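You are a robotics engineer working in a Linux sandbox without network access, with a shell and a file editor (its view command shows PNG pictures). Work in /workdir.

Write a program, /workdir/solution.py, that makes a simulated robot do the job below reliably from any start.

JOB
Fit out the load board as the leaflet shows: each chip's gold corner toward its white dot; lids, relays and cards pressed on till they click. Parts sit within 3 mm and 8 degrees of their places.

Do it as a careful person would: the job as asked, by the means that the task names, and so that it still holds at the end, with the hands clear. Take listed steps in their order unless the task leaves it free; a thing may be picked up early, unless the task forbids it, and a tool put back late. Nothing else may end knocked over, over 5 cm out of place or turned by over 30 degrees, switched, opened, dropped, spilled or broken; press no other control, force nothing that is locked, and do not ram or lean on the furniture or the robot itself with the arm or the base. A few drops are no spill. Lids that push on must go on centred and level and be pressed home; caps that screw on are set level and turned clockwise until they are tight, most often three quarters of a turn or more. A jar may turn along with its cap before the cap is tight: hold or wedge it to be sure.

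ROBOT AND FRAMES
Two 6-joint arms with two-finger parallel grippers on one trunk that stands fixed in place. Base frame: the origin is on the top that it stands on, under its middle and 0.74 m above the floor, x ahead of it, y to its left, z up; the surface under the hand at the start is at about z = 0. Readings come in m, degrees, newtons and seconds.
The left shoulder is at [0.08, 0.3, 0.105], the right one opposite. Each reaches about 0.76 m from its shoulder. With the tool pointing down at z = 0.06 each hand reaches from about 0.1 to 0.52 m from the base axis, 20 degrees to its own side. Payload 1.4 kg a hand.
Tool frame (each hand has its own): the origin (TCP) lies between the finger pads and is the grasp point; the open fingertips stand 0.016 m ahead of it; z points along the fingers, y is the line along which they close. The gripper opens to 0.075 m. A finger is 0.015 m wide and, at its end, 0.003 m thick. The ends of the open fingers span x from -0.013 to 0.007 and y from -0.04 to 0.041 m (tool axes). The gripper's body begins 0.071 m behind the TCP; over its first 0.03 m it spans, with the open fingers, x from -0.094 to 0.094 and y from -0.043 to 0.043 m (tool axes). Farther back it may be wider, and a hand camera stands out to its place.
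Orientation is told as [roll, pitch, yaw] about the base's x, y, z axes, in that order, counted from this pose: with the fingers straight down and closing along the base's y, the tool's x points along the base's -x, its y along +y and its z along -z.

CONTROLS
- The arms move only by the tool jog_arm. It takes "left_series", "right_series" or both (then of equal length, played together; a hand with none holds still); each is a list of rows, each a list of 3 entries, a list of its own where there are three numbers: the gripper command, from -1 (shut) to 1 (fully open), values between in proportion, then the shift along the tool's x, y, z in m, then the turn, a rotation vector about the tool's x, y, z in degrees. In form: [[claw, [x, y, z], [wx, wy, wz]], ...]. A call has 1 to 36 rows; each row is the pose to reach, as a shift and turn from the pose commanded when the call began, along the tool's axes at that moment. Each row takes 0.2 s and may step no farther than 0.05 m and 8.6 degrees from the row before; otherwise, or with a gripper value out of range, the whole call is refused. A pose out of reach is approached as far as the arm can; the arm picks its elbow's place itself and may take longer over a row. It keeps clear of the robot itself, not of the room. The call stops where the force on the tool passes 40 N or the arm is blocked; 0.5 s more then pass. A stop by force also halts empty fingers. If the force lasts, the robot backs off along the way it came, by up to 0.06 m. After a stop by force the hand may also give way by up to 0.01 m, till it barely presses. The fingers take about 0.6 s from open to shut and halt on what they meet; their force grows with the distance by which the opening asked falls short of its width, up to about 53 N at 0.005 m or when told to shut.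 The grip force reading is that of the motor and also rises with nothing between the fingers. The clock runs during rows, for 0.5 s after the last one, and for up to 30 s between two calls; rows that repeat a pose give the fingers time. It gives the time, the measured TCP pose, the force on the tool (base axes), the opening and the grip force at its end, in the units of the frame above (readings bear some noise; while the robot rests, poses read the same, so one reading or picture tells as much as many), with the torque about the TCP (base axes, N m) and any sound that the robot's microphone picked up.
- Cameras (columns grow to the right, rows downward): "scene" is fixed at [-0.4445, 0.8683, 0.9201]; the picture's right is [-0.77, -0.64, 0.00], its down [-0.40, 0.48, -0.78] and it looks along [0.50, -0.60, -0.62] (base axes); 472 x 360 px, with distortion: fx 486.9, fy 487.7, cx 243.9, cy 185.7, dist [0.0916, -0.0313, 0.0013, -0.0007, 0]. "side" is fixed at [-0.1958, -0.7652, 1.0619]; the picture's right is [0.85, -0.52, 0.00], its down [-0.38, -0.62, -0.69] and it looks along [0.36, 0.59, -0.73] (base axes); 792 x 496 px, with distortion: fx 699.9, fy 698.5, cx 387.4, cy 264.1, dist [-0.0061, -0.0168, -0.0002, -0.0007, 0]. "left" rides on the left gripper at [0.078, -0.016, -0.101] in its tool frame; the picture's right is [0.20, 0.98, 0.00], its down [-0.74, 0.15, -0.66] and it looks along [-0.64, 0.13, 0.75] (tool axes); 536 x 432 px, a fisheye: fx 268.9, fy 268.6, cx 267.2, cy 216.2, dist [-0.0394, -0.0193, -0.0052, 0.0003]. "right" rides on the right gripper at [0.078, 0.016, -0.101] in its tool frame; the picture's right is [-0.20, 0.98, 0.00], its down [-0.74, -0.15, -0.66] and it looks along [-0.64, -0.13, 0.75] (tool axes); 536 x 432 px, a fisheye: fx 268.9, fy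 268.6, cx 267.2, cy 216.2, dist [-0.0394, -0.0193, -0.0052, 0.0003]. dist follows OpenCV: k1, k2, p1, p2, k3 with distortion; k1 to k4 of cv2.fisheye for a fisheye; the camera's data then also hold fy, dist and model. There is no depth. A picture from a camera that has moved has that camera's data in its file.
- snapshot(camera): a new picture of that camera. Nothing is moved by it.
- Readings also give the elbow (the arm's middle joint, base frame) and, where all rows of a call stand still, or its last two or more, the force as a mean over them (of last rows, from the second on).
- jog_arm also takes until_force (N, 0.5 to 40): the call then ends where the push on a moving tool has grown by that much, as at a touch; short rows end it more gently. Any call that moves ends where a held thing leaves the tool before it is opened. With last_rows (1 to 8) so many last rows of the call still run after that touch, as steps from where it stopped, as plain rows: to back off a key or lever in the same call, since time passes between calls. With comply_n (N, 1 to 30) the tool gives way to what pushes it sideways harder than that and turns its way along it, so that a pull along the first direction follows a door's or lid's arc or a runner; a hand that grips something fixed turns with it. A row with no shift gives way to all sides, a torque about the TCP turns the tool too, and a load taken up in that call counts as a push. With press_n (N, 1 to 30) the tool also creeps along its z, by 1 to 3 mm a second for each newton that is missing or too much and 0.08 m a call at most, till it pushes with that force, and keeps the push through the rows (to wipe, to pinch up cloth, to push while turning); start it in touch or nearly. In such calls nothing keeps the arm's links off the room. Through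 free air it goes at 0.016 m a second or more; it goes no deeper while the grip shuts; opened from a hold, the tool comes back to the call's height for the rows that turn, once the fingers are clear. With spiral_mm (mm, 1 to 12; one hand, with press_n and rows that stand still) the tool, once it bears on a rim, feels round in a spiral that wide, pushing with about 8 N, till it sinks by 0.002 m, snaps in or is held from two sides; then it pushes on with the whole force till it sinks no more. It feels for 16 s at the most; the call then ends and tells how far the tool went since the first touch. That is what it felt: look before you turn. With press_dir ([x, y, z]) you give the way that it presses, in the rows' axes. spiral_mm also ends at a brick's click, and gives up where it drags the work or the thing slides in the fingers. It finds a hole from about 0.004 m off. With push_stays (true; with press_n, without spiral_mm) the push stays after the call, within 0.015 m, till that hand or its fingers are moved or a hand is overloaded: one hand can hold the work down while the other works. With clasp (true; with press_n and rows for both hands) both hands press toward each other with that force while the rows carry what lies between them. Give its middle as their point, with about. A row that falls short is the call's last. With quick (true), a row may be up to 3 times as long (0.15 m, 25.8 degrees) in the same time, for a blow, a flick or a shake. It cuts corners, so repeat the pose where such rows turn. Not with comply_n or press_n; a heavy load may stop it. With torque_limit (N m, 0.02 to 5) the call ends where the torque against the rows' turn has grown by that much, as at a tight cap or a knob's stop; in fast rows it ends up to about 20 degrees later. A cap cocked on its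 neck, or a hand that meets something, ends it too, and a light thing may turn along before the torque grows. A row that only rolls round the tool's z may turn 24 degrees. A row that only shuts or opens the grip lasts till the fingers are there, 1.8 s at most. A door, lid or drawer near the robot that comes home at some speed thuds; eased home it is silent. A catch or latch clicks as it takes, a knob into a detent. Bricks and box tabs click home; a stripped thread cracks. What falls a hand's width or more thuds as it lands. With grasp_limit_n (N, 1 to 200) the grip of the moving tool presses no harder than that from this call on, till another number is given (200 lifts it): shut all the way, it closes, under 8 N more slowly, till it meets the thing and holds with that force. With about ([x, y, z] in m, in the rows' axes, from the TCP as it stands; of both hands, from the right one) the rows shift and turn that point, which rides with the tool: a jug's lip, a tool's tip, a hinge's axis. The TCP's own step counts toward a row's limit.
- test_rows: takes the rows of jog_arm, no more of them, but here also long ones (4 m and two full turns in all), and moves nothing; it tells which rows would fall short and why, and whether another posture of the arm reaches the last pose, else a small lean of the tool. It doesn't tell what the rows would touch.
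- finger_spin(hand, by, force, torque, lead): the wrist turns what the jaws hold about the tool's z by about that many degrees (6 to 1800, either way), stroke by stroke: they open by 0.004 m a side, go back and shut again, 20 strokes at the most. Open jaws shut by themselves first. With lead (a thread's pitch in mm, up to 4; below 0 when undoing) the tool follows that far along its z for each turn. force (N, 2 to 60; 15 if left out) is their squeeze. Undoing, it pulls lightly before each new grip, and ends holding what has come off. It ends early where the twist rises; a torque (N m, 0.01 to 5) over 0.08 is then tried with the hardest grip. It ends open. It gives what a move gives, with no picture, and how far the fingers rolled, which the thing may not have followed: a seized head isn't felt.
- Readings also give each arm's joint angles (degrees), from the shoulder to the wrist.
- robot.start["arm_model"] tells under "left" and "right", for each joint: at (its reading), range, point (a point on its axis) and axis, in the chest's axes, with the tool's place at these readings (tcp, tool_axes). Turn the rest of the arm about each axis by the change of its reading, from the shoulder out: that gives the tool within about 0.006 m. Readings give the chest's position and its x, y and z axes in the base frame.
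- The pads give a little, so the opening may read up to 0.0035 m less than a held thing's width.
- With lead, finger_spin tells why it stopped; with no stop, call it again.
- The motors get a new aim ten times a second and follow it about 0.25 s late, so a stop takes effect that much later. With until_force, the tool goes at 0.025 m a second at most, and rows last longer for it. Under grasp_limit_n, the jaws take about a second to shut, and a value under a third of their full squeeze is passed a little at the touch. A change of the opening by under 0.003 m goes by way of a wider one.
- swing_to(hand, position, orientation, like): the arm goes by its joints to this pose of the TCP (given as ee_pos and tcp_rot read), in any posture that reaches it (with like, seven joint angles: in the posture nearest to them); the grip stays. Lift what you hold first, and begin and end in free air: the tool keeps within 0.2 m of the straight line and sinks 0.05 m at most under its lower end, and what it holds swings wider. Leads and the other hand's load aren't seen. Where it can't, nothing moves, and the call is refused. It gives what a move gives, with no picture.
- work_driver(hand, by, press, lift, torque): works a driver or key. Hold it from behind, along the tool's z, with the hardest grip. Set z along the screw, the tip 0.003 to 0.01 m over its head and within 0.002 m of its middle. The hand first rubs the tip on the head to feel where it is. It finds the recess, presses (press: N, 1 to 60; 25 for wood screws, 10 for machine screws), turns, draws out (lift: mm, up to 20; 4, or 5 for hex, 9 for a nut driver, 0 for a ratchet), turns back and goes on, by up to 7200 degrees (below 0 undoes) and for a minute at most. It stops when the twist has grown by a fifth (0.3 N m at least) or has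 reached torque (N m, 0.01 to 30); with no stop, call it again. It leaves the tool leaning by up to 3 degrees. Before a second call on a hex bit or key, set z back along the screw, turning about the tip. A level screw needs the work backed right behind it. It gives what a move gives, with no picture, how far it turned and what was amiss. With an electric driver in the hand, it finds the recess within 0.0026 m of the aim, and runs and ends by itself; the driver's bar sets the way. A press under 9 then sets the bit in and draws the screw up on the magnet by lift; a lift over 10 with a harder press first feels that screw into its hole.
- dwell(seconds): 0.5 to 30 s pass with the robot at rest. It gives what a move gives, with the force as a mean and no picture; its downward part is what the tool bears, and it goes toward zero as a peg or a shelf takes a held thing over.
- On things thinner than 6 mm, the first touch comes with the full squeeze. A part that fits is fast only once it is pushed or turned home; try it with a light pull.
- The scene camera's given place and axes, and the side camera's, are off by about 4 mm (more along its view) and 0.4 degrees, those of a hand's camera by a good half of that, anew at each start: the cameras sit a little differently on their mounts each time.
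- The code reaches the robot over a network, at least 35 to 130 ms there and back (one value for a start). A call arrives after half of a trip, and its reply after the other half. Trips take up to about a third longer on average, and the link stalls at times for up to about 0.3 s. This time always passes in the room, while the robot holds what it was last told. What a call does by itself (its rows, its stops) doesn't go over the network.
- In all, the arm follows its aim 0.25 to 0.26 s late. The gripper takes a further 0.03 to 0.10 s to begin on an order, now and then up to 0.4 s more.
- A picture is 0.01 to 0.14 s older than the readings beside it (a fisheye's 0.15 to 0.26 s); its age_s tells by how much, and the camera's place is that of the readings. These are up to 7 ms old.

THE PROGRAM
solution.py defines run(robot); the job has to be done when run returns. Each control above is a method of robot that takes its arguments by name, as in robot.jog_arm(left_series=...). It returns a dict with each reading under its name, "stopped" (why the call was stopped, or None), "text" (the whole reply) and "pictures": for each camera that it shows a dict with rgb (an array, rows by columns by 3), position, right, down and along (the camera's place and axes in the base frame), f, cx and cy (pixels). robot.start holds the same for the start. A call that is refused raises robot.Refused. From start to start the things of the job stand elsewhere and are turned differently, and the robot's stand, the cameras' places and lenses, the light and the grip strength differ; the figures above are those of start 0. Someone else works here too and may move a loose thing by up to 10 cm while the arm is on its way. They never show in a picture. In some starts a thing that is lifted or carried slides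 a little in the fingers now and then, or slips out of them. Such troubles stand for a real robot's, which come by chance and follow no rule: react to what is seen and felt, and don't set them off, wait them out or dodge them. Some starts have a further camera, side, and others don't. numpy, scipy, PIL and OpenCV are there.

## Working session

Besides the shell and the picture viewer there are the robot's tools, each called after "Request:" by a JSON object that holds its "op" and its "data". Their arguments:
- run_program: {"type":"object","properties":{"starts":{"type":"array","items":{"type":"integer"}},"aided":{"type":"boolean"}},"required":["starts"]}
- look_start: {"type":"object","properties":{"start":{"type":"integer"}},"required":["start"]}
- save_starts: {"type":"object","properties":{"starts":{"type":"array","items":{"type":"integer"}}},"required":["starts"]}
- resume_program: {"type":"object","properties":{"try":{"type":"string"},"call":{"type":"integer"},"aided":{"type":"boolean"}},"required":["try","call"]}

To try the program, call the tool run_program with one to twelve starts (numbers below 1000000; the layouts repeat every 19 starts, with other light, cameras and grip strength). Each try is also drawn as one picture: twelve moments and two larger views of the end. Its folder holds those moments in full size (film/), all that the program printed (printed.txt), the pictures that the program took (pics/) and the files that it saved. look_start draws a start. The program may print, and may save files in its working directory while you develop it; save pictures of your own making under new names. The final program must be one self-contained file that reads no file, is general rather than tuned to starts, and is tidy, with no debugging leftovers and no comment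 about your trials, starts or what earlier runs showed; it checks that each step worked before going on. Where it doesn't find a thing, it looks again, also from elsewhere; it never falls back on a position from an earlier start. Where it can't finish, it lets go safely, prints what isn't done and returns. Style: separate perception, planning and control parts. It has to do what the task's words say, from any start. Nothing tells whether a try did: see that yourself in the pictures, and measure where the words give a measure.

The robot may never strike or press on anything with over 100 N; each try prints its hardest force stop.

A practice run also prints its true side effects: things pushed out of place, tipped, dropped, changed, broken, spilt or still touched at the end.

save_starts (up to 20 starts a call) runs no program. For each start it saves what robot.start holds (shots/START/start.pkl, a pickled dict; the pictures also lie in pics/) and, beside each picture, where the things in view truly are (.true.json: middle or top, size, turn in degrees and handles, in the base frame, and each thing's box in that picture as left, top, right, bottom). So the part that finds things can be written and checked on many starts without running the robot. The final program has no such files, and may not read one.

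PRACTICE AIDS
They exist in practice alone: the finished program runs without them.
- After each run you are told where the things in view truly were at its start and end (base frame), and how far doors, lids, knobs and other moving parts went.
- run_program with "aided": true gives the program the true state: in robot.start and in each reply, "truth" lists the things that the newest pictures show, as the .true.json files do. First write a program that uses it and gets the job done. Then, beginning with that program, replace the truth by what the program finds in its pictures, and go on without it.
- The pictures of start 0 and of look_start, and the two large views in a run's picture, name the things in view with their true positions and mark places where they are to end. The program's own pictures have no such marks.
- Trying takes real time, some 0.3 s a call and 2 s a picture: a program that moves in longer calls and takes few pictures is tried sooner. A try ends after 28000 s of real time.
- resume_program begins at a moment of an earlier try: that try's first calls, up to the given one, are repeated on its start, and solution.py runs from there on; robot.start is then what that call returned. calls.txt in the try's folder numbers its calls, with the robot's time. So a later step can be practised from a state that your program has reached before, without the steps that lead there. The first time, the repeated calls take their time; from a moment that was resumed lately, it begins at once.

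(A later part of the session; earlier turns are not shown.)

```bash
cd /workdir; cat src/a_geometry.py src/b_robot.py src/c_kit.py
```

```text
"""Fits out the load board: finds the parts with the hand cameras and seats them in the leaflet's order.

Lengths are in millimetres and angles in degrees; a twist holds a shift and a rotation vector in radians.
A pose is a 4 x 4 matrix. The world frame is the robot's base frame, with the table top at z = 0.
"""
import copy
import itertools
from collections import Counter, namedtuple

import cv2
import numpy as np
from scipy.ndimage import gaussian_filter1d
from scipy.spatial import cKDTree
from scipy.spatial.transform import Rotation

cv2.setNumThreads(1)


# ======================================================================================================================
# Geometry
# ======================================================================================================================

TOOL_DOWN = np.diag([-1.0, 1.0, -1.0])
TWIST_UNITS = np.array([1, 1, 1] + [np.pi / 180] * 3)


def pose(rotation=None, position=(0, 0, 0)):
    result = np.eye(4)
    if rotation is not None:
        result[:3, :3] = rotation
    result[:3, 3] = position
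    return result


def shift(x=0.0, y=0.0, z=0.0):
    return pose(position=(x, y, z))


def sin(degrees):
    return np.sin(np.radians(degrees))


def cos(degrees):
    return np.cos(np.radians(degrees))


def turn_x(degrees):
    return pose([[1, 0, 0], [0, cos(degrees), -sin(degrees)], [0, sin(degrees), cos(degrees)]])


def turn_y(degrees):
    return pose([[cos(degrees), 0, sin(degrees)], [0, 1, 0], [-sin(degrees), 0, cos(degrees)]])


def turn_z(degrees):
    return pose([[cos(degrees), -sin(degrees), 0], [sin(degrees), cos(degrees), 0], [0, 0, 1]])


def invert(frame):
    return pose(frame[:3, :3].T, -frame[:3, :3].T @ frame[:3, 3])


def apply(frame, points):
    return np.asarray(points, float) @ frame[:3, :3].T + frame[:3, 3]


def from_twist(twist):
    return pose(cv2.Rodrigues(np.array(twist[3:], float))[0], twist[:3])


def to_twist(frame):
    return np.r_[frame[:3, 3], Rotation.from_matrix(frame[:3, :3]).as_rotvec()]


def adjoint(frame):
    """Carries a twist from the axes of a frame into those of its parent."""
    rotation = frame[:3, :3]
    return np.block([[rotation, np.cross(frame[:3, 3], rotation.T).T], [np.zeros((3, 3)), rotation]])


def norm(vectors):
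    return np.linalg.norm(vectors, axis=-1)


def unit(vectors):
    return vectors / (norm(vectors)[..., None] + 1e-12)


def angle_between(first, second):
    """The turn that separates two poses."""
    return np.degrees(np.arccos(np.clip((np.sum(first[:3, :3] * second[:3, :3]) - 1) / 2, -1, 1)))


def blend(first, second, share):
    """The pose a share of the way from the first to the second."""
    return first @ from_twist(share * to_twist(invert(first) @ second))


def lattice(*axes):
    """All combinations of the values along the given axes, one a row."""
    return np.stack(np.meshgrid(*axes, indexing="ij"), -1).reshape(-1, len(axes)).astype(float)


class Shape:
    """A thing made of boxes and upright cylinders, with sample points along its visible edges."""

    def __init__(self, spacing):
        self.spacing = spacing
        self.points, self.tangents = np.zeros((0, 3)), np.zeros((0, 3))
        self.drawn = np.zeros(0, bool)
        self.boxes, self.cylinders, self.limbs = np.zeros((0, 2, 3)), np.zeros((0, 5)), []
        self.corners = []

    def _add(self, points, tangents, drawn=False):
        self.points, self.tangents = np.vstack([self.points, points]), np.vstack([self.tangents, tangents])
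        self.drawn = np.r_[self.drawn, [drawn] * len(points)]

    def _sample(self, start, end):
        start, end = np.array(start, float), np.array(end, float)
        length = norm(end - start)
        count = max(1, round((length - 2.4) / self.spacing) + 1)
        along = np.linspace(1.2, length - 1.2, count) if count > 1 else np.array([length / 2])
        direction = (end - start) / length
        return start + along[:, None] * direction, np.tile(direction, (count, 1))

    def line(self, start, end, drawn=False):
        """An edge between two faces or colours, or with drawn a thin light line."""
        self._add(*self._sample(start, end), drawn)

    def loop(self, corners, drawn=False):
        for start, end in zip(corners, corners[1:] + corners[:1]):
            self.line(start, end, drawn)

    def rectangle(self, x, y, z, size_x, size_y, drawn=False):
        self.loop([(x + i * size_x / 2, y + j * size_y / 2, z) for i, j in ((-1, -1), (1, -1), (1, 1), (-1, 1))], drawn)

    def circle(self, x, y, z, radius):
        angles = np.linspace(0, 360, max(12, int(2 * np.pi * radius / self.spacing)), endpoint=False)
        self._add(np.c_[x + radius * cos(angles), y + radius * sin(angles), z + 0 * angles],
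                  np.c_[-sin(angles), cos(angles), 0 * angles])

    def solid(self, x, y, size_x, size_y, bottom, top):
        """A box that takes up room but adds no edges."""
        low, high = (x - size_x / 2, y - size_y / 2, bottom), (x + size_x / 2, y + size_y / 2, top)
        self.boxes = np.concatenate([self.boxes, [[low, high]]])
        self.corners.append(lattice(*zip(low, high)))

    def box(self, x, y, size_x, size_y, bottom, top):
        self.solid(x, y, size_x, size_y, bottom, top)
        for z in (bottom, top):
            self.rectangle(x, y, z, size_x, size_y)
        for corner in lattice((x - size_x / 2, x + size_x / 2), (y - size_y / 2, y + size_y / 2)):
            self.line((*corner, bottom), (*corner, top))

    def rod(self, x, y, radius, bottom, top):
        """A cylinder that takes up room but adds no edges."""
        self.cylinders = np.vstack([self.cylinders, (x, y, radius, bottom, top)])
        angles, heights = lattice(np.arange(0, 360, 22.5), (bottom, top)).T
        self.corners.append(np.c_[x + radius * cos(angles), y + radius * sin(angles), heights])

    def cylinder(self, x, y, radius, bottom, top):
        self.rod(x, y, radius, bottom, top)
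        self.limbs.append((x, y, radius, bottom, top))
        for z in (bottom, top):
            self.circle(x, y, z, radius)

    def edges(self, eye):
        """Points, tangents and kinds of the edges, with the cylinders' sides as they show from the eye."""
        points, tangents = [self.points], [self.tangents]
        for x, y, radius, bottom, top in self.limbs:
            towards = eye[:2] - (x, y)
            spread = np.arccos(min(1.0, radius / max(norm(towards), 1e-6)))
            for angle in np.arctan2(towards[1], towards[0]) + np.array([-spread, spread]):
                foot = (x + radius * np.cos(angle), y + radius * np.sin(angle))
                side = self._sample((*foot, bottom), (*foot, top))
                points.append(side[0])
                tangents.append(side[1])
        points = np.vstack(points)
        return points, np.vstack(tangents), np.r_[self.drawn, np.zeros(len(points) - len(self.drawn), bool)]

    def blocks(self, eye, points, reach=1.0, margin=-0.15):
        """Which rays from the eye meet the shape, grown by the margin, within reach times the way to their point."""
        rays = points - eye
        rays = np.where(abs(rays) < 1e-9, 1e-9, rays)[:, None]
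        low, high = (self.boxes[:, 0] - margin - eye) / rays, (self.boxes[:, 1] + margin - eye) / rays
        enter, leave = np.minimum(low, high).max(2), np.maximum(low, high).min(2)
        if len(self.cylinders):
            x, y, radius, bottom, top = self.cylinders.T
            square = rays[..., 0] ** 2 + rays[..., 1] ** 2
            middle = (rays[..., 0] * (x - eye[0]) + rays[..., 1] * (y - eye[1])) / square
            half = middle ** 2 - ((x - eye[0]) ** 2 + (y - eye[1]) ** 2 - (radius + margin) ** 2) / square
            half = np.sign(half) * np.sqrt(abs(half))
            low, high = (bottom - margin - eye[2]) / rays[..., 2], (top + margin - eye[2]) / rays[..., 2]
            enter = np.c_[enter, np.maximum(middle - half, np.minimum(low, high))]
            leave = np.c_[leave, np.minimum(middle + half, np.maximum(low, high))]
        return ((enter < leave) & (enter < reach) & (leave > 0)).any(1)

    def vertices(self):
        return np.vstack(self.corners)

    def outline(self):
        """Points spread over the shape's edges."""
        return np.vstack([self.vertices(), self.points[::5]])

    def middle(self):
        return (self.vertices().min(0) + self.vertices().max(0)) / 2

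    def radius(self):
        return norm(self.vertices() - self.middle()).max()
from a_geometry import *


# ======================================================================================================================
# The robot's build
# ======================================================================================================================

SIDES = {"left": 1, "right": -1}
SHOULDER_OUT, UPPER_ARM, FOREARM, FOREARM_BEND, WRIST_LINK = 20.0, 264.0, 252.2, 13.76, 74.0
WRIST_TO_TCP = np.array([44.0, 0.0, 166.4])
JOINT_LOW = np.array([-135.0, -80.0, 22.0, -87.0, -86.0, -116.0])
JOINT_HIGH = np.array([135.0, 112.0, 172.0, 87.0, 86.0, 116.0])
FULL_OPENING = 75.0
PAD_MIDDLE = np.array([-2.5, 0, 10.0])

# A finger's corners in the tool frame, with y counted outward from its pad.
TIP_INNER, TIP_OUTER, TIP_BACK = (5.4, 0.0, 15.6), (5.3, 2.7, 15.9), (-9.8, -0.16, 11.7)
KNUCKLE, FINGER_SHOULDER, FINGER_BACK = (5.47, 7.52, -11.98), (5.57, 22.91, -49.03), (-41.82, 1.52, -25.24)
FINGER_FRONT = (6.07, 3.01, -53.6)
FINGER_PIECES = (
    np.array([TIP_INNER, TIP_OUTER, (-8.5, 0, 15), (-8.5, 2.7, 15), KNUCKLE, (5.7, 1, -12), (-31, 1, -12)]),
    np.array([KNUCKLE, (5.7, 1, -12), (-31, 1, -12), FINGER_SHOULDER, (5.6, 25, -64), (6, 2.5, -64), (-70, 2.5, -57)]),
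)


def arm_base(hand):
    return np.array([60.0, 300.0 * SIDES[hand], 105.0])


def arm_points(hand, joints):
    """Shoulder, elbow, the forearm's end and the wrist, for joints (swing, shoulder, elbow, pitch, roll, spin)."""
    swing, shoulder, elbow, pitch = joints[:4]
    leans = np.array([90, shoulder, shoulder + elbow - FOREARM_BEND, shoulder + elbow + pitch])
    lengths = np.array([SHOULDER_OUT, UPPER_ARM, FOREARM, WRIST_LINK])
    out, up = np.cumsum(lengths * sin(leans)), np.cumsum(lengths * cos(leans))
    return arm_base(hand) + np.c_[out * cos(swing), out * sin(swing), up]


def forward_kinematics(hand, joints):
    wrist = turn_z(joints[0]) @ turn_y(sum(joints[1:4]) - 180) @ turn_x(joints[4]) @ turn_z(joints[5])
    rotation = wrist[:3, :3] @ TOOL_DOWN
    return pose(rotation, arm_points(hand, joints)[3] + rotation @ WRIST_TO_TCP)


def inverse_kinematics(hand, tool):
    """The joints that give a tool pose, or those of the stretched arm if it is too far."""
    wrist = tool[:3, 3] - tool[:3, :3] @ WRIST_TO_TCP - arm_base(hand)
    swing = np.degrees(np.arctan2(wrist[1], wrist[0]))
    local = turn_z(-swing)[:3, :3] @ tool[:3, :3] @ TOOL_DOWN
    lean, roll, spin = np.degrees([np.arctan2(local[0, 2], local[2, 2]), np.arcsin(np.clip(-local[1, 2], -1, 1)),
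                                   np.arctan2(local[1, 0], local[1, 1])])
    out, up = norm(wrist[:2]) - SHOULDER_OUT + WRIST_LINK * sin(lean), wrist[2] + WRIST_LINK * cos(lean)
    bend = np.degrees(np.arccos(np.clip(
        (out ** 2 + up ** 2 - UPPER_ARM ** 2 - FOREARM ** 2) / (2 * UPPER_ARM * FOREARM), -1, 1)))
    shoulder = np.degrees(np.arctan2(out, up) - np.arctan2(FOREARM * sin(bend), UPPER_ARM + FOREARM * cos(bend)))
    elbow = bend + FOREARM_BEND
    return np.array([swing, shoulder, elbow, lean + 180 - shoulder - elbow, roll, spin])


def joint_margin(joints):
    return min((joints - JOINT_LOW).min(), (JOINT_HIGH - joints).min())


def joint_twists(hand, joints):
    """What a degree of each joint does to the tool, as columns of twists in the world's axes."""
    swung = turn_z(joints[0])
    leant = swung @ turn_y(sum(joints[1:4]) - 180)
    axes = np.array([swung[:3, 2], *[swung[:3, 1]] * 3, leant[:3, 0], (leant @ turn_x(joints[4]))[:3, 2]])
    pivots = np.vstack([arm_base(hand), arm_points(hand, joints)[[0, 1, 2, 3, 3]]])
    return np.radians(np.c_[np.cross(pivots, axes), axes].T)


def finger_points(corners, side, opening):
    return (np.asarray(corners, float) + (0, opening / 2, 0)) * (1, side, 1)
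from b_robot import *


# ======================================================================================================================
# The kit and the leaflet's steps
# ======================================================================================================================
# The board's frame lies in the middle of its top, x away from the robot. A part's frame lies in the middle of its
# underside and is parallel to the board's when the part is seated.

BOARD_SIZE = np.array([123.5, 249.5])
BOARD_TOP, TRAY_TOP = 14.3, 14.0
SITE_X, SITES_Y, PIN_Y, PIN_TOP = -26.0, (44.0, -44.0), 22.0, 30.0
SOCKET_X, SOCKETS_Y, SOCKET_TOP = 40.0, (57.0, 19.0, -19.0, -57.0), 8.3
SLOTS_Y, SLOT_TOP = (108.0, -108.0), 11.5
TRAY_SLOTS = ((74, 42), (74, -42))
TRAY_HOLES = ((26, 60), (26, -60))
TRAY_POCKETS = ((-72, 60), (-72, 20), (-72, -20), (-72, -60))
TRAY_PEDESTALS, PEDESTAL_TOP = ((-18, 24), (-18, -24)), 22.0


def board_shape():
    shape = Shape(3.0)
    shape.solid(0, 0, *BOARD_SIZE, -3.6, 0)
    shape.rectangle(0, 0, 0, *BOARD_SIZE)
    shape.solid(0, 0, 133.3, 261.0, -BOARD_TOP, -3.6)
    shape.rectangle(0, 0, -3.6, 133.3, 261.0)
    for y in SITES_Y:
        shape.rectangle(SITE_X, y, 0, 22.1, 22.1)
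        shape.rectangle(SITE_X, y, 0, 44.6, 58.8, drawn=True)
        shape.circle(SITE_X - 28, y + 25.1, 0, 3.1)
        for side in (-1, 1):
            shape.rod(SITE_X, y + side * PIN_Y, 2.5, 0, PIN_TOP)
    for y in SOCKETS_Y:
        shape.box(SOCKET_X, y, 17.95, 22.8, 0, SOCKET_TOP)
        shape.rectangle(SOCKET_X, y, SOCKET_TOP, 8.6, 14.85)
    for y in SLOTS_Y:
        shape.box(0, y, 67.7, 11.9, 0, SLOT_TOP)
        shape.rectangle(0, y, SLOT_TOP, 56.7, 3.0)
    return shape


def tray_shape():
    shape = Shape(3.5)
    shape.box(0, 0, 183.6, 163.6, 0, TRAY_TOP)
    for x, y in TRAY_SLOTS:
        shape.rectangle(x, y, TRAY_TOP, 2.6, 58)
    for x, y in TRAY_HOLES:
        shape.circle(x, y, TRAY_TOP, 9.7)
    for x, y in TRAY_POCKETS:
        shape.rectangle(x, y, TRAY_TOP, 9.5, 15.5)
    for x, y in TRAY_PEDESTALS:
        shape.solid(x, y, 16, 16, TRAY_TOP, PEDESTAL_TOP - 0.5)
    return shape


def with_pin_holes(shape, top):
    for side in (-1, 1):
        shape.circle(0, side * PIN_Y, top, 2.8)
    return shape


def block_shape():
    shape = Shape(1.8)
    shape.box(0, 0, 41.75, 55.9, 0.15, 9.8)
    shape.box(0, 0, 19.75, 19.75, 9.8, 16.55)
    return with_pin_holes(shape, 9.8)


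def nest_shape():
    shape, (wide, long, top, floor, pocket, mouth, channel) = Shape(1.8), (20.93, 27.93, 12.8, 3.66, 13.95, 15.74, 10.92)
    shape.solid(0, 0, 2 * wide, 2 * long, 0.3, floor)
    shape.rectangle(0, 0, 0.3, 2 * wide, 2 * long)
    shape.rectangle(0, 0, floor, 21.5, 21.5)
    for side in (-1, 1):
        shape.solid(0, side * (long + pocket + 1) / 2, 2 * wide, long - pocket - 1, 0.3, top)
        rim, foot = ([(wide, channel), (inner, channel), (inner, inner), (-inner, inner), (-inner, channel), (-wide, channel)]
                     for inner in (mouth, pocket))
        shape.loop([(x, side * y, top) for x, y in [(wide, long), *rim, (-wide, long)]])
        for start, end in zip(foot, foot[1:]):
            shape.line((start[0], side * start[1], floor), (end[0], side * end[1], floor))
        shape.line((side * wide, -channel, floor), (side * wide, channel, floor))
        for end in (-1, 1):
            shape.solid(end * (pocket + wide) / 2, side * (channel + long) / 2, wide - pocket, long - channel, 0.3, top)
            shape.line((end * wide, side * long, 0.3), (end * wide, side * long, top))
            shape.line((end * wide, side * channel, floor), (end * wide, side * channel, top))
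    return with_pin_holes(shape, top)


def chip_shape():
    shape = Shape(1.5)
    for size, bottom, top, edge in ((26.9, 0, 1.5, 0), (25.55, 1.5, 5, 5)):
        shape.solid(0, 0, size, size, bottom, top)
        shape.rectangle(0, 0, edge, size, size)
    shape.rectangle(4.0, -1.4, 5, 8.5, 19.4)
    shape.line((-1.05, 12.7, 5), (-12.7, 1.05, 5))
    return shape


def lid_shape():
    shape = Shape(1.8)
    shape.box(0, 0, 41.8, 56.0, 0.3, 8.7)
    shape.circle(0, 0, 8.7, 9.33)
    return with_pin_holes(shape, 8.7)


def sink_shape():
    shape = Shape(1.5)
    shape.cylinder(0, 0, 16.05, 11.9, 28)
    shape.rod(0, 0, 8.5, 0, 11.9)
    return shape


def relay_shape():
    shape = Shape(1.5)
    shape.box(0, 0, 15.6, 20.6, 8.4, 29.8)
    shape.solid(0, 0, 7.6, 13.6, 0, 8.4)
    shape.rectangle(0, 0, 0.2, 7.6, 13.6)
    return shape


def card_shape():
    shape = Shape(1.8)
    shape.box(0, 0, 55.9, 10.5, 36.35, 47)
    shape.box(0, 0, 56, 1.6, 0, 36.35)
    for x, y in lattice((-12.1, 12.1), (-1.5, 1.5)):
        shape.box(x, y, 12.8, 1.35, 16.8, 28)
    return shape


def finger_shape():
    """The outlines of the open fingers, in the tool frame."""
    shape = Shape(3.0)
    for side in (-1, 1):
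        for ends in ((TIP_INNER, TIP_OUTER), (TIP_OUTER, KNUCKLE), (KNUCKLE, FINGER_SHOULDER), (TIP_BACK, FINGER_BACK),
                     (TIP_INNER, FINGER_FRONT)):
            shape.line(*finger_points(ends, side, FULL_OPENING))
    return shape


BOARD, TRAY, FINGERS = board_shape(), tray_shape(), finger_shape()

# A way to hold a part: the jaws close along its y turned by heading, on two faces of that width and length that reach
# from bottom to top. Of two ways, the one with the lower cost is preferred.
Hold = namedtuple("Hold", "heading width length bottom top cost")

# symmetry: how many turns about z leave the part the same. lies: the ways it may lie on the table, likeliest first.
# homes: its places on the tray. entry: the height over the board at which it meets its seat's rim or pins.
# bore: the radius of a hole through its middle.
Kind = namedtuple("Kind", "name colour shape symmetry lies homes holds entry clicks bore", defaults=(0.0,))
Step = namedtuple("Step", "name kind seat base")

UPRIGHT, OVERTURNED, ON_SIDE, ON_END = np.eye(4), turn_x(180), turn_y(90), turn_x(90)
ROUND = 12


def plate(name, colour, shape, top, clicks):
    return Kind(name, colour, shape, 2, (UPRIGHT, OVERTURNED, ON_SIDE, ON_END), (),
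                (Hold(0, 56, 42, 0, top, 0.0), Hold(90, 42, 56, 0, top, 0.2)), PIN_TOP, clicks)


def relay(colour):
    return Kind(colour + " relay", colour, relay_shape(), 2, (UPRIGHT, ON_SIDE, ON_END, OVERTURNED),
                tuple(shift(x, y, 6) for x, y in TRAY_POCKETS),
                (Hold(0, 21, 16, 8, 30, 0.0), Hold(90, 16, 21, 8, 30, 0.0)), SOCKET_TOP, True)


def card(colour):
    return Kind(colour + " card", colour + " or gold", card_shape(), 2, (turn_x(82.3), OVERTURNED, ON_SIDE),
                tuple(shift(x, y, 4.5) @ turn_z(90) for x, y in TRAY_SLOTS),
                (Hold(90, 56, 10.5, 36.4, 47, 0.0), Hold(0, 10.5, 56, 36.4, 47, 0.0)), SLOT_TOP, True)


BLOCK = plate("contact block", "tan", block_shape(), 10, False)
NEST = plate("chip nest", "blue", nest_shape(), 13, False)._replace(holds=(Hold(0, 56, 42, 0, 13, 0.0),))
LID = plate("socket lid", "black", lid_shape(), 9, True)._replace(bore=9.3)
CHIP = Kind("chip", "black or gold", chip_shape(), 1, (UPRIGHT, OVERTURNED),
            tuple(shift(x, y, PEDESTAL_TOP) @ turn_z(heading) for x, y in TRAY_PEDESTALS for heading in (0, 90, 180, 270)),
            (Hold(0, 27, 27, -2.5, 5, 0.0), Hold(90, 27, 27, -2.5, 5, 0.0)), 23.0, False)
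SINK = Kind("heat sink", "white", sink_shape(), ROUND, (UPRIGHT, OVERTURNED, ON_SIDE),
            tuple(shift(x, y, 4) for x, y in TRAY_HOLES),
            tuple(Hold(heading, 32, 8, 12, 28, 0.0) for heading in range(0, 180, 30)), 32.0, False)
ORANGE_RELAY, WHITE_RELAY, RED_CARD, YELLOW_CARD = relay("orange"), relay("white"), card("red"), card("yellow")


def leaflet_steps():
    """The steps in the leaflet's order; a step's base is the step that it builds on."""
    steps, below = [], (None, None)
    for kind, height in ((BLOCK, 0.0), (NEST, 10.0), (CHIP, 16.8), (LID, 23.0), (SINK, 22.0)):
        names = [f"{kind.name} on site {number}" for number in (1, 2)]
        steps += [Step(name, kind, shift(SITE_X, y, height), base) for name, y, base in zip(names, SITES_Y, below)]
        below = names
    for number, (kind, y) in enumerate(zip((ORANGE_RELAY, WHITE_RELAY, ORANGE_RELAY, ORANGE_RELAY), SOCKETS_Y), 1):
        steps.append(Step(f"{kind.name} in K{number}", kind, shift(SOCKET_X, y, 0.3), None))
    for number, (kind, y) in enumerate(zip((RED_CARD, YELLOW_CARD), SLOTS_Y), 1):
        steps.append(Step(f"{kind.name} in J{number}", kind, shift(0, y, 1.5), None))
    return steps


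STEPS = leaflet_steps()
KINDS = list({step.kind.name: step.kind for step in STEPS}.values())


def twins(kind):
    """The turns that leave a part the same."""
    return [turn_z(360 * index / kind.symmetry) for index in range(kind.symmetry)]


def resting(kind, turn, x, y, floor=0.0):
    """The pose of a part that lies turned in this way with its middle over a spot."""
    place = turn @ pose(position=-kind.shape.middle())
    return shift(x, y, floor + 0.15 - apply(place, kind.shape.vertices())[:, 2].min()) @ place
```

```bash
cd /workdir; cat src/d_view.py src/e_calibration.py src/g_finder.py
```

```text
from c_kit import *


# ======================================================================================================================
# Perception: pictures and the poses of known shapes in them
# ======================================================================================================================

GRIPPER_ROW = 305
IMAGE_CIRCLE = 256

Fit = namedtuple("Fit", "pose information support count")
Prior = namedtuple("Prior", "pose frame spread")
Edges = namedtuple("Edges", "points pixels normals offsets strengths apart")


def lookup(image, pixels, interpolation=cv2.INTER_LINEAR):
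    """The image's values at an array of pixels of any shape."""
    count = pixels.size // 2
    flat = np.zeros((count // 1024 + 1) * 1024 * 2, np.float32)
    flat[:2 * count] = pixels.ravel()
    values = cv2.remap(image, flat.reshape(-1, 1024, 2), None, interpolation)
    return values.reshape(-1, *image.shape[2:])[:count].reshape(*pixels.shape[:-1], *image.shape[2:])


class View:
    """A hand camera's picture, with the arm's state at the time."""

    def __init__(self, picture, hand, joints, swing_side, opening):
        self.rgb = np.ascontiguousarray(picture["rgb"])
        self.focal, self.centre = np.array([picture["f"], picture["fy"]]), np.array([picture["cx"], picture["cy"]])
        self.distortion = picture["dist"]
        self.hand, self.joints, self.swing_side, self.opening = hand, joints, swing_side, opening
        self.tool = self.camera = self.to_camera = self.zones = self.table_colour = None

    def locate(self, tool, mount):
        """Sets where the picture was taken from, and marks what the gripper covers."""
        self.tool, self.camera = tool, tool @ mount
        self.to_camera = invert(self.camera)
        self.zones = np.ones(self.rgb.shape[:2], np.uint8)
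        cv2.circle(self.zones, tuple(self.centre.round().astype(int)), IMAGE_CIRCLE, 0, -1)
        self.zones[:3] = self.zones[GRIPPER_ROW:] = 1
        for side, mark in ((-1, 2), (1, 4)):
            finger = np.zeros_like(self.zones)
            for piece in FINGER_PIECES:
                pixels = self.project(apply(tool, finger_points(piece, side, self.opening)))
                cv2.fillConvexPoly(finger, cv2.convexHull(pixels.round().astype(np.int32)), mark)
            self.zones |= cv2.dilate(finger, np.ones((7, 7), np.uint8))

    @property
    def eye(self):
        return self.camera[:3, 3]

    def project(self, points):
        local = apply(self.to_camera, points)
        aside = np.hypot(local[..., 0], local[..., 1]) + 1e-9
        angle = np.minimum(np.arctan2(aside, local[..., 2]), 1.3)
        square, (k1, k2, k3, k4) = angle * angle, self.distortion
        scale = angle * (1 + square * (k1 + square * (k2 + square * (k3 + square * k4)))) / aside
        return local[..., :2] * scale[..., None] * self.focal + self.centre

    def pixel_size(self, points):
        return norm(points - self.eye) / self.focal[0]

    def zone_at(self, pixels):
        columns = np.clip(pixels[..., 0].round().astype(int), 0, self.zones.shape[1] - 1)
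        return self.zones[np.clip(pixels[..., 1].round().astype(int), 0, self.zones.shape[0] - 1), columns]

    def shows(self, points, held=False):
        """Which points the gripper leaves in sight; of a held thing, the fingers hide little."""
        zone = self.zone_at(self.project(points))
        if not held:
            return zone == 0
        local, eye = apply(invert(self.tool), points), apply(invert(self.tool), self.eye)
        hidden = zone & 1 > 0
        for side, mark in ((-1, 2), (1, 4)):
            behind = (side * local[:, 1] > self.opening / 2 - 1.5) | (side * eye[1] > self.opening / 2 - 1)
            hidden |= (zone & mark > 0) & (local[:, 0] < 9) & behind
        return ~hidden


def visible_edges(view, shape, place, others=(), held=False):
    """The shape's edge points in sight: points and tangents in its own frame, and which are drawn lines."""
    eye = apply(invert(place), view.eye)
    points, tangents, drawn = shape.edges(eye)
    world = apply(place, points)
    keep = np.flatnonzero(view.shows(world, held) & (norm(np.cross(tangents, unit(points - eye))) > 0.3))
    keep = keep[~shape.blocks(eye, points[keep])]
    for other, other_place in others:
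        back = invert(other_place)
        keep = keep[~other.blocks(apply(back, view.eye), apply(back, world[keep]), 0.985, 0.6)]
    return points[keep], tangents[keep], drawn[keep]


def image_normals(view, place, points, tangents):
    pixels = view.project(apply(place, points))
    along = unit(view.project(apply(place, points + 0.1 * tangents)) - pixels)
    return pixels, np.c_[-along[:, 1], along[:, 0]]


def stand_apart(points, tangents, pixels, normals, least=2.8):
    """Which edge points have no other edge running close beside them in the picture."""
    pairs = cKDTree(pixels).query_pairs(least + 1.5, output_type="ndarray")
    first, second = np.vstack([pairs, pairs[:, ::-1]]).T
    close = ((abs(np.sum((pixels[second] - pixels[first]) * normals[first], 1)) < least)
             & (abs(np.sum(normals[first] * normals[second], 1)) > 0.6)
             & (norm(np.cross(points[second] - points[first], tangents[first])) > 1))
    return ~np.isin(np.arange(len(points)), first[close])


def find_edges(view, place, samples, reach):
    """Searches across each edge point for the three clearest steps in the picture."""
    points, tangents, drawn = samples
    pixels, normals = image_normals(view, place, points, tangents)
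    steps = np.arange(-reach - 3, reach + 3.01, 0.5)
    across = pixels[:, None] + normals[:, None] * steps[:, None]
    along = normals[:, None, ::-1] * (1, -1)
    profiles = lookup(view.rgb, np.stack([across - along, across, across + along]), cv2.INTER_CUBIC).mean(0)
    response = norm(gaussian_filter1d(profiles, 1.6, axis=1, order=1)) * 2 / np.sqrt(3)
    if drawn.any():
        grey = profiles[drawn].mean(2)
        response[drawn] = np.maximum(0, gaussian_filter1d(grey, 2, axis=1) - gaussian_filter1d(grey, 4, axis=1))
    before, here, after = response[:, 5:-7], response[:, 6:-6], response[:, 7:-5]
    offsets = steps[6:-6] + 0.25 * (before - after) / np.minimum(before - 2 * here + after, -1e-9)
    strengths = np.where((here > before) & (here >= after) & (here > 1.2), here, 0)
    best = np.argsort(-strengths, 1)[:, :3]
    strengths, offsets = np.take_along_axis(strengths, best, 1), np.take_along_axis(offsets, best, 1)
    offsets[strengths <= 0.2 * strengths[:, :1]] = 99
    return Edges(points, pixels, normals, offsets, strengths, stand_apart(points, tangents, pixels, normals))


def edge_jacobian(view, place, points, normals):
    """How far each edge point moves across its edge for a twist of the shape."""
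    moved = view.project(apply(place, points + np.vstack([np.zeros(3), 0.01 * np.eye(3)])[:, None]))
    gradient = np.sum((moved[1:] - moved[0]) * normals, 2).T / 0.01
    return np.c_[gradient, np.cross(points, gradient)]


def prior_terms(prior, place):
    """The prior's weighted residual and its derivative by a twist of the shape."""
    weights = 1 / (np.asarray(prior.spread) * TWIST_UNITS)
    into = invert(prior.frame) @ place
    return weights * to_twist(into @ invert(prior.pose) @ prior.frame), weights[:, None] * adjoint(into)


def refine(views, shape, place, prior, others=(), held=False, reaches=(4, 2.5, 2)):
    """Fits a shape's edges to those in the pictures, starting near its pose."""
    fit = Fit(place, np.zeros((6, 6)), 0.0, 0)
    for reach in reaches:
        samples = [(view, visible_edges(view, shape, place, others, held)) for view in views]
        found = [(view, find_edges(view, place, seen, reach)) for view, seen in samples if len(seen[0]) > 3]
        if not found:
            break
        jacobian = np.vstack([edge_jacobian(view, place, edges.points, edges.normals) for view, edges in found])
        edges = Edges(*map(np.concatenate, zip(*[edges for _, edges in found])))
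        prior_residual, prior_jacobian = prior_terms(prior, place)
        twist, rows = np.zeros(6), np.arange(len(jacobian))
        for scale in reach * np.array([0.7, 0.55, 0.45, 0.35, 0.3, 0.25]):
            nearest = abs(edges.offsets - (jacobian @ twist)[:, None]).argmin(1)
            offsets, strengths = edges.offsets[rows, nearest], edges.strengths[rows, nearest]
            residual = offsets - jacobian @ twist
            weights = 2 * strengths ** 2 / (strengths ** 2 + 9) / (1 + (residual / scale) ** 2) ** 2
            weights *= np.where(edges.apart, 1, 0.15) * (offsets < 50)
            information = jacobian.T @ (jacobian * weights[:, None])
            twist = np.linalg.solve(information + prior_jacobian.T @ prior_jacobian,
                                    jacobian.T @ (weights * np.minimum(offsets, 50)) - prior_jacobian.T @ prior_residual)
        place = place @ from_twist(twist)
        support = np.average(np.exp(-(residual / 0.9) ** 2), weights=np.where(edges.apart, 1, 0.3))
        fit = Fit(place, information, support, len(rows))
    return fit
from d_view import *


# ======================================================================================================================
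# Perception: where the hands truly are
# ======================================================================================================================

# An arm's errors: camera mount (a twist), joint offsets, sag of four joints, play of the first joint, base (a twist).
MOUNT, OFFSETS, SAG, PLAY, BASE = slice(0, 6), slice(6, 12), slice(12, 16), 16, slice(17, 23)
ERROR_MEANS = np.array([0.0] * 12 + [0.3, 0.05, 0.65, -0.5] + [-0.1] + [0, 0, 0, 0, -0.8, 0])
ERROR_SPREADS = np.array([1.8, 1.6, 3.0, 0.25, 0.25, 0.25] + [0.6, 0.7, 1.0, 2.6, 2.2, 2.6] + [0.3, 0.6, 0.5, 0.4] + [0.05]
                         + [8, 8, 2.5, 0.3, 0.4, 0.01])
BOARD_SPREADS = np.array([20, 20, 0.08])
POSE_NOISE = np.array([0.3, 0.3, 0.3, 0.08, 0.08, 0.08]) * TWIST_UNITS

Sighting = namedtuple("Sighting", "hand joints swing_side seen weights")


def error_basis(joints, swing_side):
    """How the joints' offsets, sag and play add to their readings."""
    lean = sum(joints[1:4]) - 180
    pitch_load, roll_load = -sin(lean) * cos(joints[4]), sin(joints[4]) * cos(lean)
    elbow_load = sin(joints[1] + joints[2] - FOREARM_BEND) + 0.3 * pitch_load
    loads = (sin(joints[1]) + 0.6 * elbow_load, elbow_load, pitch_load, roll_load)
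    return np.c_[np.eye(6), np.eye(6)[:, 1:5] * loads, np.eye(6)[:, 0] * swing_side]


def whitening(information, extra_covariance):
    covariance = np.linalg.inv(information + 1e-6 * np.eye(6)) + extra_covariance
    return np.linalg.inv(np.linalg.cholesky((covariance + covariance.T) / 2))


class Calibration:
    """Learns both arms' errors, and the board's place, from pictures of the board and of the fingers."""

    def __init__(self, mounts):
        self.given_mounts = mounts
        self.errors = {hand: ERROR_MEANS.copy() for hand in SIDES}
        self.columns = {hand: slice(index * len(ERROR_MEANS), (index + 1) * len(ERROR_MEANS))
                        for index, hand in enumerate(SIDES)}
        self.spreads = np.r_[ERROR_SPREADS, ERROR_SPREADS, BOARD_SPREADS]
        self.covariance = np.diag(self.spreads ** 2)
        self.board = None
        self.sightings, self.finger_sightings = [], {}

    def mount(self, hand):
        return self.given_mounts[hand] @ from_twist(self.errors[hand][MOUNT] * TWIST_UNITS)

    def _base_error(self, hand):
        base = pose(position=arm_base(hand))
        return base @ from_twist(self.errors[hand][BASE] * TWIST_UNITS) @ invert(base)

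    def _joint_errors(self, hand, joints, swing_side):
        return error_basis(joints, swing_side) @ self.errors[hand][OFFSETS.start:BASE.start]

    def tool(self, hand, joints, swing_side=0.0):
        """The tool's true pose at these joint readings."""
        return self._base_error(hand) @ forward_kinematics(hand, joints + self._joint_errors(hand, joints, swing_side))

    def joints(self, hand, tool):
        """The joint readings at which the tool truly has this pose, the first joint's play aside."""
        true = inverse_kinematics(hand, invert(self._base_error(hand)) @ tool)
        guess = true - self.errors[hand][OFFSETS]
        return true - self._joint_errors(hand, guess, 0.0)

    def locate(self, view):
        view.locate(self.tool(view.hand, view.joints, view.swing_side), self.mount(view.hand))
        return view

    def camera_jacobian(self, hand, joints, swing_side=0.0):
        """The camera's pose, and its twist in the world's axes for each of the arm's errors."""
        camera = self.tool(hand, joints, swing_side) @ self.mount(hand)
        twists = joint_twists(hand, joints + self._joint_errors(hand, joints, swing_side))
        return camera, np.c_[adjoint(camera) * TWIST_UNITS, twists @ error_basis(joints, swing_side),
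                             adjoint(pose(position=arm_base(hand))) * TWIST_UNITS]

    def _board_jacobian(self, hand, joints, swing_side):
        """The camera's pose, and its twist against the board for each of the unknowns."""
        camera, twists = self.camera_jacobian(hand, joints, swing_side)
        jacobian = np.zeros((6, len(self.spreads)))
        jacobian[:, self.columns[hand]] = adjoint(invert(self.board)) @ twists
        jacobian[:, -3:] = -np.eye(6)[:, [0, 1, 5]]
        return camera, jacobian

    def doubt(self, view):
        """The covariance of the twist by which the board may appear off in a view."""
        jacobian = self._board_jacobian(view.hand, view.joints, view.swing_side)[1]
        noise = adjoint(invert(self.board) @ view.camera) * POSE_NOISE * 3
        return jacobian @ self.covariance @ jacobian.T + noise @ noise.T

    def knows(self, hand):
        return sum(sighting.hand == hand for sighting in self.sightings) >= 3

    def add_board(self, view, fit):
        seen = view.to_camera @ fit.pose
        noise = adjoint(invert(seen)) * POSE_NOISE
        self.sightings.append(Sighting(view.hand, view.joints, view.swing_side, seen,
                                       whitening(fit.information, noise @ noise.T)))
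        self.solve()

    def add_fingers(self, hand, fit):
        """Takes a fit of the fingers, made with the present mount and with the tool at the origin."""
        noise = np.diag((np.array([0.15] * 3 + [0.1] * 3) * TWIST_UNITS) ** 2)
        self.finger_sightings[hand] = invert(self.mount(hand)) @ fit.pose, whitening(fit.information, noise)
        self.solve()

    def _residuals(self):
        for sighting in self.sightings:
            camera, jacobian = self._board_jacobian(sighting.hand, sighting.joints, sighting.swing_side)
            yield sighting.weights @ to_twist(invert(self.board) @ camera @ sighting.seen), sighting.weights @ jacobian
        for hand, (seen, weights) in self.finger_sightings.items():
            jacobian = np.zeros((6, len(self.spreads)))
            jacobian[:, self.columns[hand]][:, MOUNT] = adjoint(self.mount(hand)) * TWIST_UNITS
< truncated lines 283-322 >
... in views]
    for view in fixed:
        view.locate(np.eye(4), mount)
        view.zones &= 1
    return refine(fixed, FINGERS, np.eye(4), Prior(np.eye(4), mount, (3, 3, 4, 0.2, 0.2, 0.2)),
                  reaches=(14, 9, 6, 4, 2.5, 2))


def colour_map(views, colour, height):
    """How much the table's cells show a colour at a height, over all pictures."""
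    total, weights = np.zeros(MAP_CELLS.shape[:2]), np.zeros(MAP_CELLS.shape[:2])
    for view in views:
        distances = norm(MAP_CELLS - view.eye)
        near = distances < SIGHT
        pixels = view.project(MAP_CELLS[near] + (0, 0, height))
        weight = (view.zone_at(pixels) == 0) * (SIGHT / distances[near]) ** 2
        total[near] += weight * likeness(view, colour, lookup(view.rgb, pixels))
        weights[near] += weight
    return total / np.maximum(weights, 1)


def blob_spots(colours, size_x, size_y, count, allowed=True):
    """The spots where a patch of about this size stands out most from what is round it."""
    inner, outer = (tuple(int(factor * size / MAP_STEP) | 1 for size in (size_y, size_x)) for factor in (1, 2))
    response = cv2.GaussianBlur(cv2.blur(colours, inner) - 0.8 * cv2.blur(colours, outer), (0, 0), 1) * allowed
    peaks = np.argwhere((response == cv2.dilate(response, np.ones(inner[::-1], np.uint8))) & (response > 0.1))
    peaks = peaks[np.argsort(-response[tuple(peaks.T)])[:count]]
    return MAP_CELLS[tuple(peaks.T)]


def best_views(views, point, radius, count):
    """The pictures that show most of a spot from nearest by."""
    spots = point + flat_offsets(radius, radius / 2)
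    ranked = sorted(((view.shows(spots).mean() ** 2 / norm(point - view.eye) ** 2, index)
                     for index, view in enumerate(views)), reverse=True)
    return [views[index] for worth, index in ranked[:count] if worth > max(0.15 * ranked[0][0], 0.25 / SIGHT ** 2)]


def board_outline(grow):
    corners = np.array([(-1, -1), (1, -1), (1, 1), (-1, 1), (-1, -1)]) * (BOARD_SIZE / 2 + grow)
    return np.vstack([np.linspace((*start, 0), (*end, 0), 14, endpoint=False) for start, end in zip(corners, corners[1:])])


def spot_board(view, guess, covariance):
    """Draws twists of the board from a covariance, and narrows them down to one that lays it on the picture's green."""
    green, generator = likeness(view, "green", view.rgb), np.random.default_rng(0)
    stiffness, mean = np.linalg.inv(covariance), np.zeros(6)
    covariance = 2 * covariance
    for margin in (18, 15, 12, 9, 7, 5, 4, 3, 3):
        twists = generator.multivariate_normal(mean, covariance, 700)
        points = np.stack([board_outline(-margin), board_outline(margin)])
        turned = np.einsum("nij,skj->snki", Rotation.from_rotvec(twists[:, 3:]).as_matrix(), points)
        pixels = view.project(apply(guess, turned + twists[:, None, :3]))
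        blurred = cv2.GaussianBlur(green, (0, 0), 0.5 * margin / view.pixel_size(guess[:3, 3]))
        within, without = lookup(blurred, pixels)
        scores = np.where((view.zone_at(pixels) == 0).all(0), within - without, 0.3).mean(1)
        best = twists[np.argsort(0.002 * np.sum(twists @ stiffness * twists, 1) - scores)[:35]]
        mean, covariance = best.mean(0), 1.5 * np.cov(best.T) + 0.05 * covariance
    return guess @ from_twist(mean)


def sight_board(view, guess, covariance, others=()):
    """Fits the board in one picture, in which it appears off by a twist of that covariance; None unless it fits well."""
    prior = Prior(guess, guess, 3 + 3 * np.sqrt(np.diag(covariance)) / TWIST_UNITS)

    def fitted(place):
        return refine([view], BOARD, place, prior, others, reaches=(5, 3.5, 2.5, 2))

    def best(*fits):
        return max(fits, key=lambda fit: fit.support)

    fit = fitted(guess)
    if fit.support < 0.84:
        fit = best(fit, fitted(spot_board(view, guess, covariance)))
    for hop in BOARD_HOPS * 2:
        if fit.support < 0.84:
            fit = best(fit, fitted(fit.pose @ hop))
    return fit if fit.support > 0.72 and fit.count > 120 else None


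def judge(views, shape, colour, place, spread, others=(), held=False):
    """Refines a rough pose, which may be off by about the spread in the world's axes, and rates the result."""
    prior = Prior(place, pose(position=apply(place, shape.middle())), spread)
    return rate(views, shape, colour, refine(views, shape, place, prior, others, held), others, held)


def rate(views, shape, colour, fit, others=(), held=False):
    score = search(views, shape, colour, [fit.pose], np.zeros((1, 3)), others, held)[0][0]
    return Match((score + fit.support) * min(1, fit.count / 40), fit.pose)


def better(*matches):
    return max(matches, key=lambda match: match.quality, default=NO_MATCH)


def find_tray(views, board):
    """The tray lies near the board; its pockets tell its front from its back."""
    near_board = norm(MAP_CELLS - board[:3, 3]) < 420
    best = NO_MATCH
    for spot in blob_spots(colour_map(views, "grey", TRAY_TOP), 170, 150, 3, near_board):
        seen_in = best_views(views, spot, 80, 3)
        if seen_in:
            places = [pose(position=spot) @ turn_z(heading) for heading in range(-45, 46, 3)]
            rough = search(seen_in, TRAY, "grey", places, flat_offsets(36, 3), blur=2.0)[0][1]
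            best = better(best, *[judge(seen_in, TRAY, "grey", rough @ turn_z(heading), (5, 5, 1, 0.4, 0.4, 3))
                                  for heading in (0, 180)])
    return best


def lying_poses(kind, lies, spot, floor):
    """The poses in which a part may lie at a spot, coarsely."""
    for lie in lies:
        upright = abs(lie[2, 2]) > 0.99
        headings = [0] if upright and kind.symmetry == ROUND else range(0, 360 // kind.symmetry if upright else 360, 12)
        for heading in headings:
            yield resting(kind, turn_z(heading) @ lie, spot[0], spot[1], floor)


def nearby_poses(kind, place, turns, leans=(0,), rises=(0,)):
    middle = apply(place, kind.shape.middle())
    return [shift(z=rise) @ turned_about(place, middle, turn_z(turn) @ turn_x(roll) @ turn_y(lean))
            for turn, roll, lean, rise in lattice(turns, leans, leans, rises)]


def track(kind, views, place, reach, others=()):
    """Finds a part again near where it was."""
    turns = (0,) if kind.symmetry == ROUND else (-8, -4, 0, 4, 8)
    rough = search(views, kind.shape, kind.colour, nearby_poses(kind, place, turns), flat_offsets(reach, reach / 6), others)
    flat = max(abs(place[2, :3] @ lie[2, :3]) for lie in kind.lies) > cos(2.5)
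    spread = (4, 4, 1, 0.7, 0.7, 4) if flat else (4, 4, 2, 4, 4, 4)
    return judge(views, kind.shape, kind.colour, rough[0][1], spread, others)


def find_at(kind, views, spot, floor, others=(), thorough=False):
    """The likeliest pose of a part near a spot; a thorough search also tries the rarer ways to lie."""
    views = best_views(views, spot + (0, 0, floor + 10), kind.shape.radius(), 3)
    if not views:
        return NO_MATCH
    lies = kind.lies if thorough else kind.lies[:3 if "relay" in kind.name else 1]
    rough = search(views, kind.shape, kind.colour, list(lying_poses(kind, lies, spot, floor)), flat_offsets(14, 2),
                   others, blur=1.8, keep=5 if thorough else 3)
    return better(*[track(kind, views, place, 3, others) for score, place in rough if score > max(0.4, 0.8 * rough[0][0])])


def find_leaning(kind, views, match, others=()):
    """Tries whether a part that fits badly when flat is propped up on something."""
    views = best_views(views, apply(match.pose, kind.shape.middle()), kind.shape.radius(), 3)
    for lean, rises, reach in ((16, (3, 9), 12), (6, (-2, 2), 5)):
        if views and match.quality < GOOD_MATCH + 0.4:
            places = nearby_poses(kind, match.pose, (-lean * 0.7, 0, lean * 0.7), (-lean, 0, lean), rises)
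            rough = search(views, kind.shape, kind.colour, places, flat_offsets(reach, reach / 5), others,
                           blur=1.3 + lean / 20, keep=5)
            best = better(*[judge(views, kind.shape, kind.colour, place, (5, 5, 4, 8, 8, 8), others) for _, place in rough])
            match = best if best.quality > match.quality + 0.05 else match
    return match


def gold_corner_turned(views, place):
    """A chip's pose, turned by the quarter turns that put its gold corner where the pictures show it."""
    patch = lattice((-11, -9, -7), (7, 9, 11), [5])
    options = [place @ turn_z(turn) for turn in (0, 90, 180, 270)]
    return max(options, key=lambda option: sum(
        np.mean(likeness(view, "gold", lookup(view.rgb, view.project(apply(option, patch)))) * view.shows(apply(option, patch)))
        for view in views))


def look_closely(kind, view, place, others):
    """A part's pose in a picture taken from close by, given roughly where it lies."""
    match = track(kind, [view], place, 12, others)
    if kind is CHIP:
        match = match._replace(pose=gold_corner_turned([view], match.pose))
    match = judge([view], kind.shape, kind.colour, match.pose, (3, 3, 2.5, 1.2, 1.2, 3), others)
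    if match.quality < GOOD_MATCH:
        floor = max(0.0, apply(place, kind.shape.vertices())[:, 2].min())
        spot = apply(place, kind.shape.middle()) * (1, 1, 0)
        for other in [find_at(kind, [view], spot, height, others, True) for height in {0.0, floor * (floor > 6)}]:
            match = other if other.quality > match.quality + 0.1 else match
    return find_leaning(kind, [view], match, others) if 0.8 < match.quality < GOOD_MATCH else match


def locate_board(view, place, others):
    """The board's pose in a picture taken from close by, or None."""
    prior = Prior(place, place, (4, 4, 4, 1.5, 1.5, 1.5))
    fit = refine([view], BOARD, place, prior, others, reaches=(7, 4, 2.5, 2))
    for hop in BOARD_HOPS:
        if fit.support < 0.75:
            fit = max(fit, refine([view], BOARD, place @ hop, prior, others, reaches=(7, 4, 2.5, 2)),
                      key=lambda fit: fit.support)
    log('  board fit', fit.support, fit.count)  #D
    return fit.pose if fit.support > 0.6 and fit.count > 80 else None


def sits_in_seat(step, view, board, seated):
    """Whether a picture shows a part in its seat, the right way round; seated holds the steps done before."""
    kind = step.kind

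    def things(place, steps):
        return [(other.kind.shape, place @ other.seat) for other in steps]

    seen = locate_board(view, board, things(board, seated + [step]))
    board = board if seen is None else seen
    seat, others = board @ step.seat, [(BOARD, board)] + things(board, seated)
    match = judge([view], kind.shape, kind.colour, seat, (2, 2, 2.5, 2.5, 2.5, 3), others)
    place = gold_corner_turned([view], match.pose) if kind is CHIP else match.pose
    error = to_twist(invert(seat) @ place) / TWIST_UNITS
    log(' SEAT', step.name, match.quality, error)  #D
    show('done ' + kind.name, view, (kind.shape, match.pose, others, False))  #D
    return match.quality > GOOD_MATCH and norm(error[:3]) < 2.5 and norm(error[3:5 if kind.symmetry == ROUND else 6]) < 6


def locate_held(kind, view, place):
    """Fits a part in the fingers, between which it may have slid or swung."""
    pads = view.tool @ pose(position=PAD_MIDDLE)

    def fitted(guess):
        return refine([view], kind.shape, guess, Prior(guess, pads, (1.5, 0.4, 1.5, 0.7, 2.0, 0.7)), held=True)

    fit = fitted(place)
    if fit.support < 0.66:
        swung = [pads @ turn_y(tilt) @ invert(pads) @ place for tilt in range(-24, 25, 4)]
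        slides = lattice(np.arange(-9, 9.1, 1), [0], np.arange(-5, 10.1, 1)) @ pads[:3, :3].T
        for _, guess in search([view], kind.shape, kind.colour, swung, slides, held=True, keep=5):
            fit = max(fit, fitted(guess), key=lambda fit: (fit.support - 0.45) * fit.count ** 0.7)
    return fit


def find_on_tray(kind, views, tray, others=()):
    """Looks for parts in their own places on the tray."""
    matches = []
    for home in kind.homes:
        seen_in = best_views(views, apply(tray @ home, kind.shape.middle()), kind.shape.radius(), 3)
        if seen_in:
            places = [tray @ shift(z=rise) @ home for rise in ((0,) if kind is CHIP else (-2, 0, 2))]
            score, place = search(seen_in, kind.shape, kind.colour, places, flat_offsets(3, 1), others)[0]
            if score > 0.35:
                matches.append(judge(seen_in, kind.shape, kind.colour, place, (2, 2, 1.5, 1.5, 1.5, 3), others))
    return matches


def inside(shape, place, points, margin=0.0):
    """Which points lie over or under the shape."""
    local = apply(invert(place), points)[..., :2]
    return (abs(local - shape.middle()[:2]) < np.ptp(shape.vertices(), axis=0)[:2] / 2 + margin).all(-1)


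def distinct(kind, matches, others):
    """The matches from the best on, without those where a better one or a known part of that build is."""
    chosen, taken = [], [apply(place, shape.middle()) for shape, place in others if shape is kind.shape]
    for match in sorted(matches, key=lambda match: -match.quality):
        if match.pose is not None:
            middle = apply(match.pose, kind.shape.middle())
            if all(norm(middle - other) > 0.75 * kind.shape.radius() for other in taken):
                chosen.append(match)
                taken.append(middle)
    return chosen


def find_parts(kind, views, board, tray, area, count, others=(), thorough=False):
    """The best matches for loose parts of a kind in an area, at most count of them and none where a known one is."""
    matches = find_on_tray(kind, views, tray, others) if tray is not None else []
    fixtures = [(BOARD, board, BOARD_TOP)] + [(TRAY, tray, TRAY_TOP)] * (tray is not None)
    height = apply(resting(kind, kind.lies[0], 0, 0), kind.shape.vertices())[:, 2].max() * 0.8
    size, colour = 1.15 * kind.shape.radius(), kind.colour.split(" or ")[0]
    on_table = ~np.any([inside(shape, place, MAP_CELLS, -4) for shape, place, _ in fixtures], 0)
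    spots = [(spot, 0.0) for spot in blob_spots(colour_map(views, colour, height) * on_table, size, size,
                                                count + (14 if thorough else 6), area)]
    for shape, place, top in fixtures * thorough:
        spots += [(spot, top) for spot in blob_spots(colour_map(views, colour, top + height), size, size, 5,
                                                     inside(shape, place, MAP_CELLS))]
    for spot, floor in spots:
        if sum(match.quality > GOOD_MATCH for match in distinct(kind, matches, others)) >= count:
            break
        match = find_at(kind, views, spot, floor, others, thorough)
        propped = any(inside(shape, place, spot, kind.shape.radius()) for shape, place, _ in fixtures)
        if match.quality > 0.8 and propped and (thorough or "card" in kind.name):
            match = find_leaning(kind, views, match, others)
        matches.append(match)
    return distinct(kind, matches, others)[:count]
```

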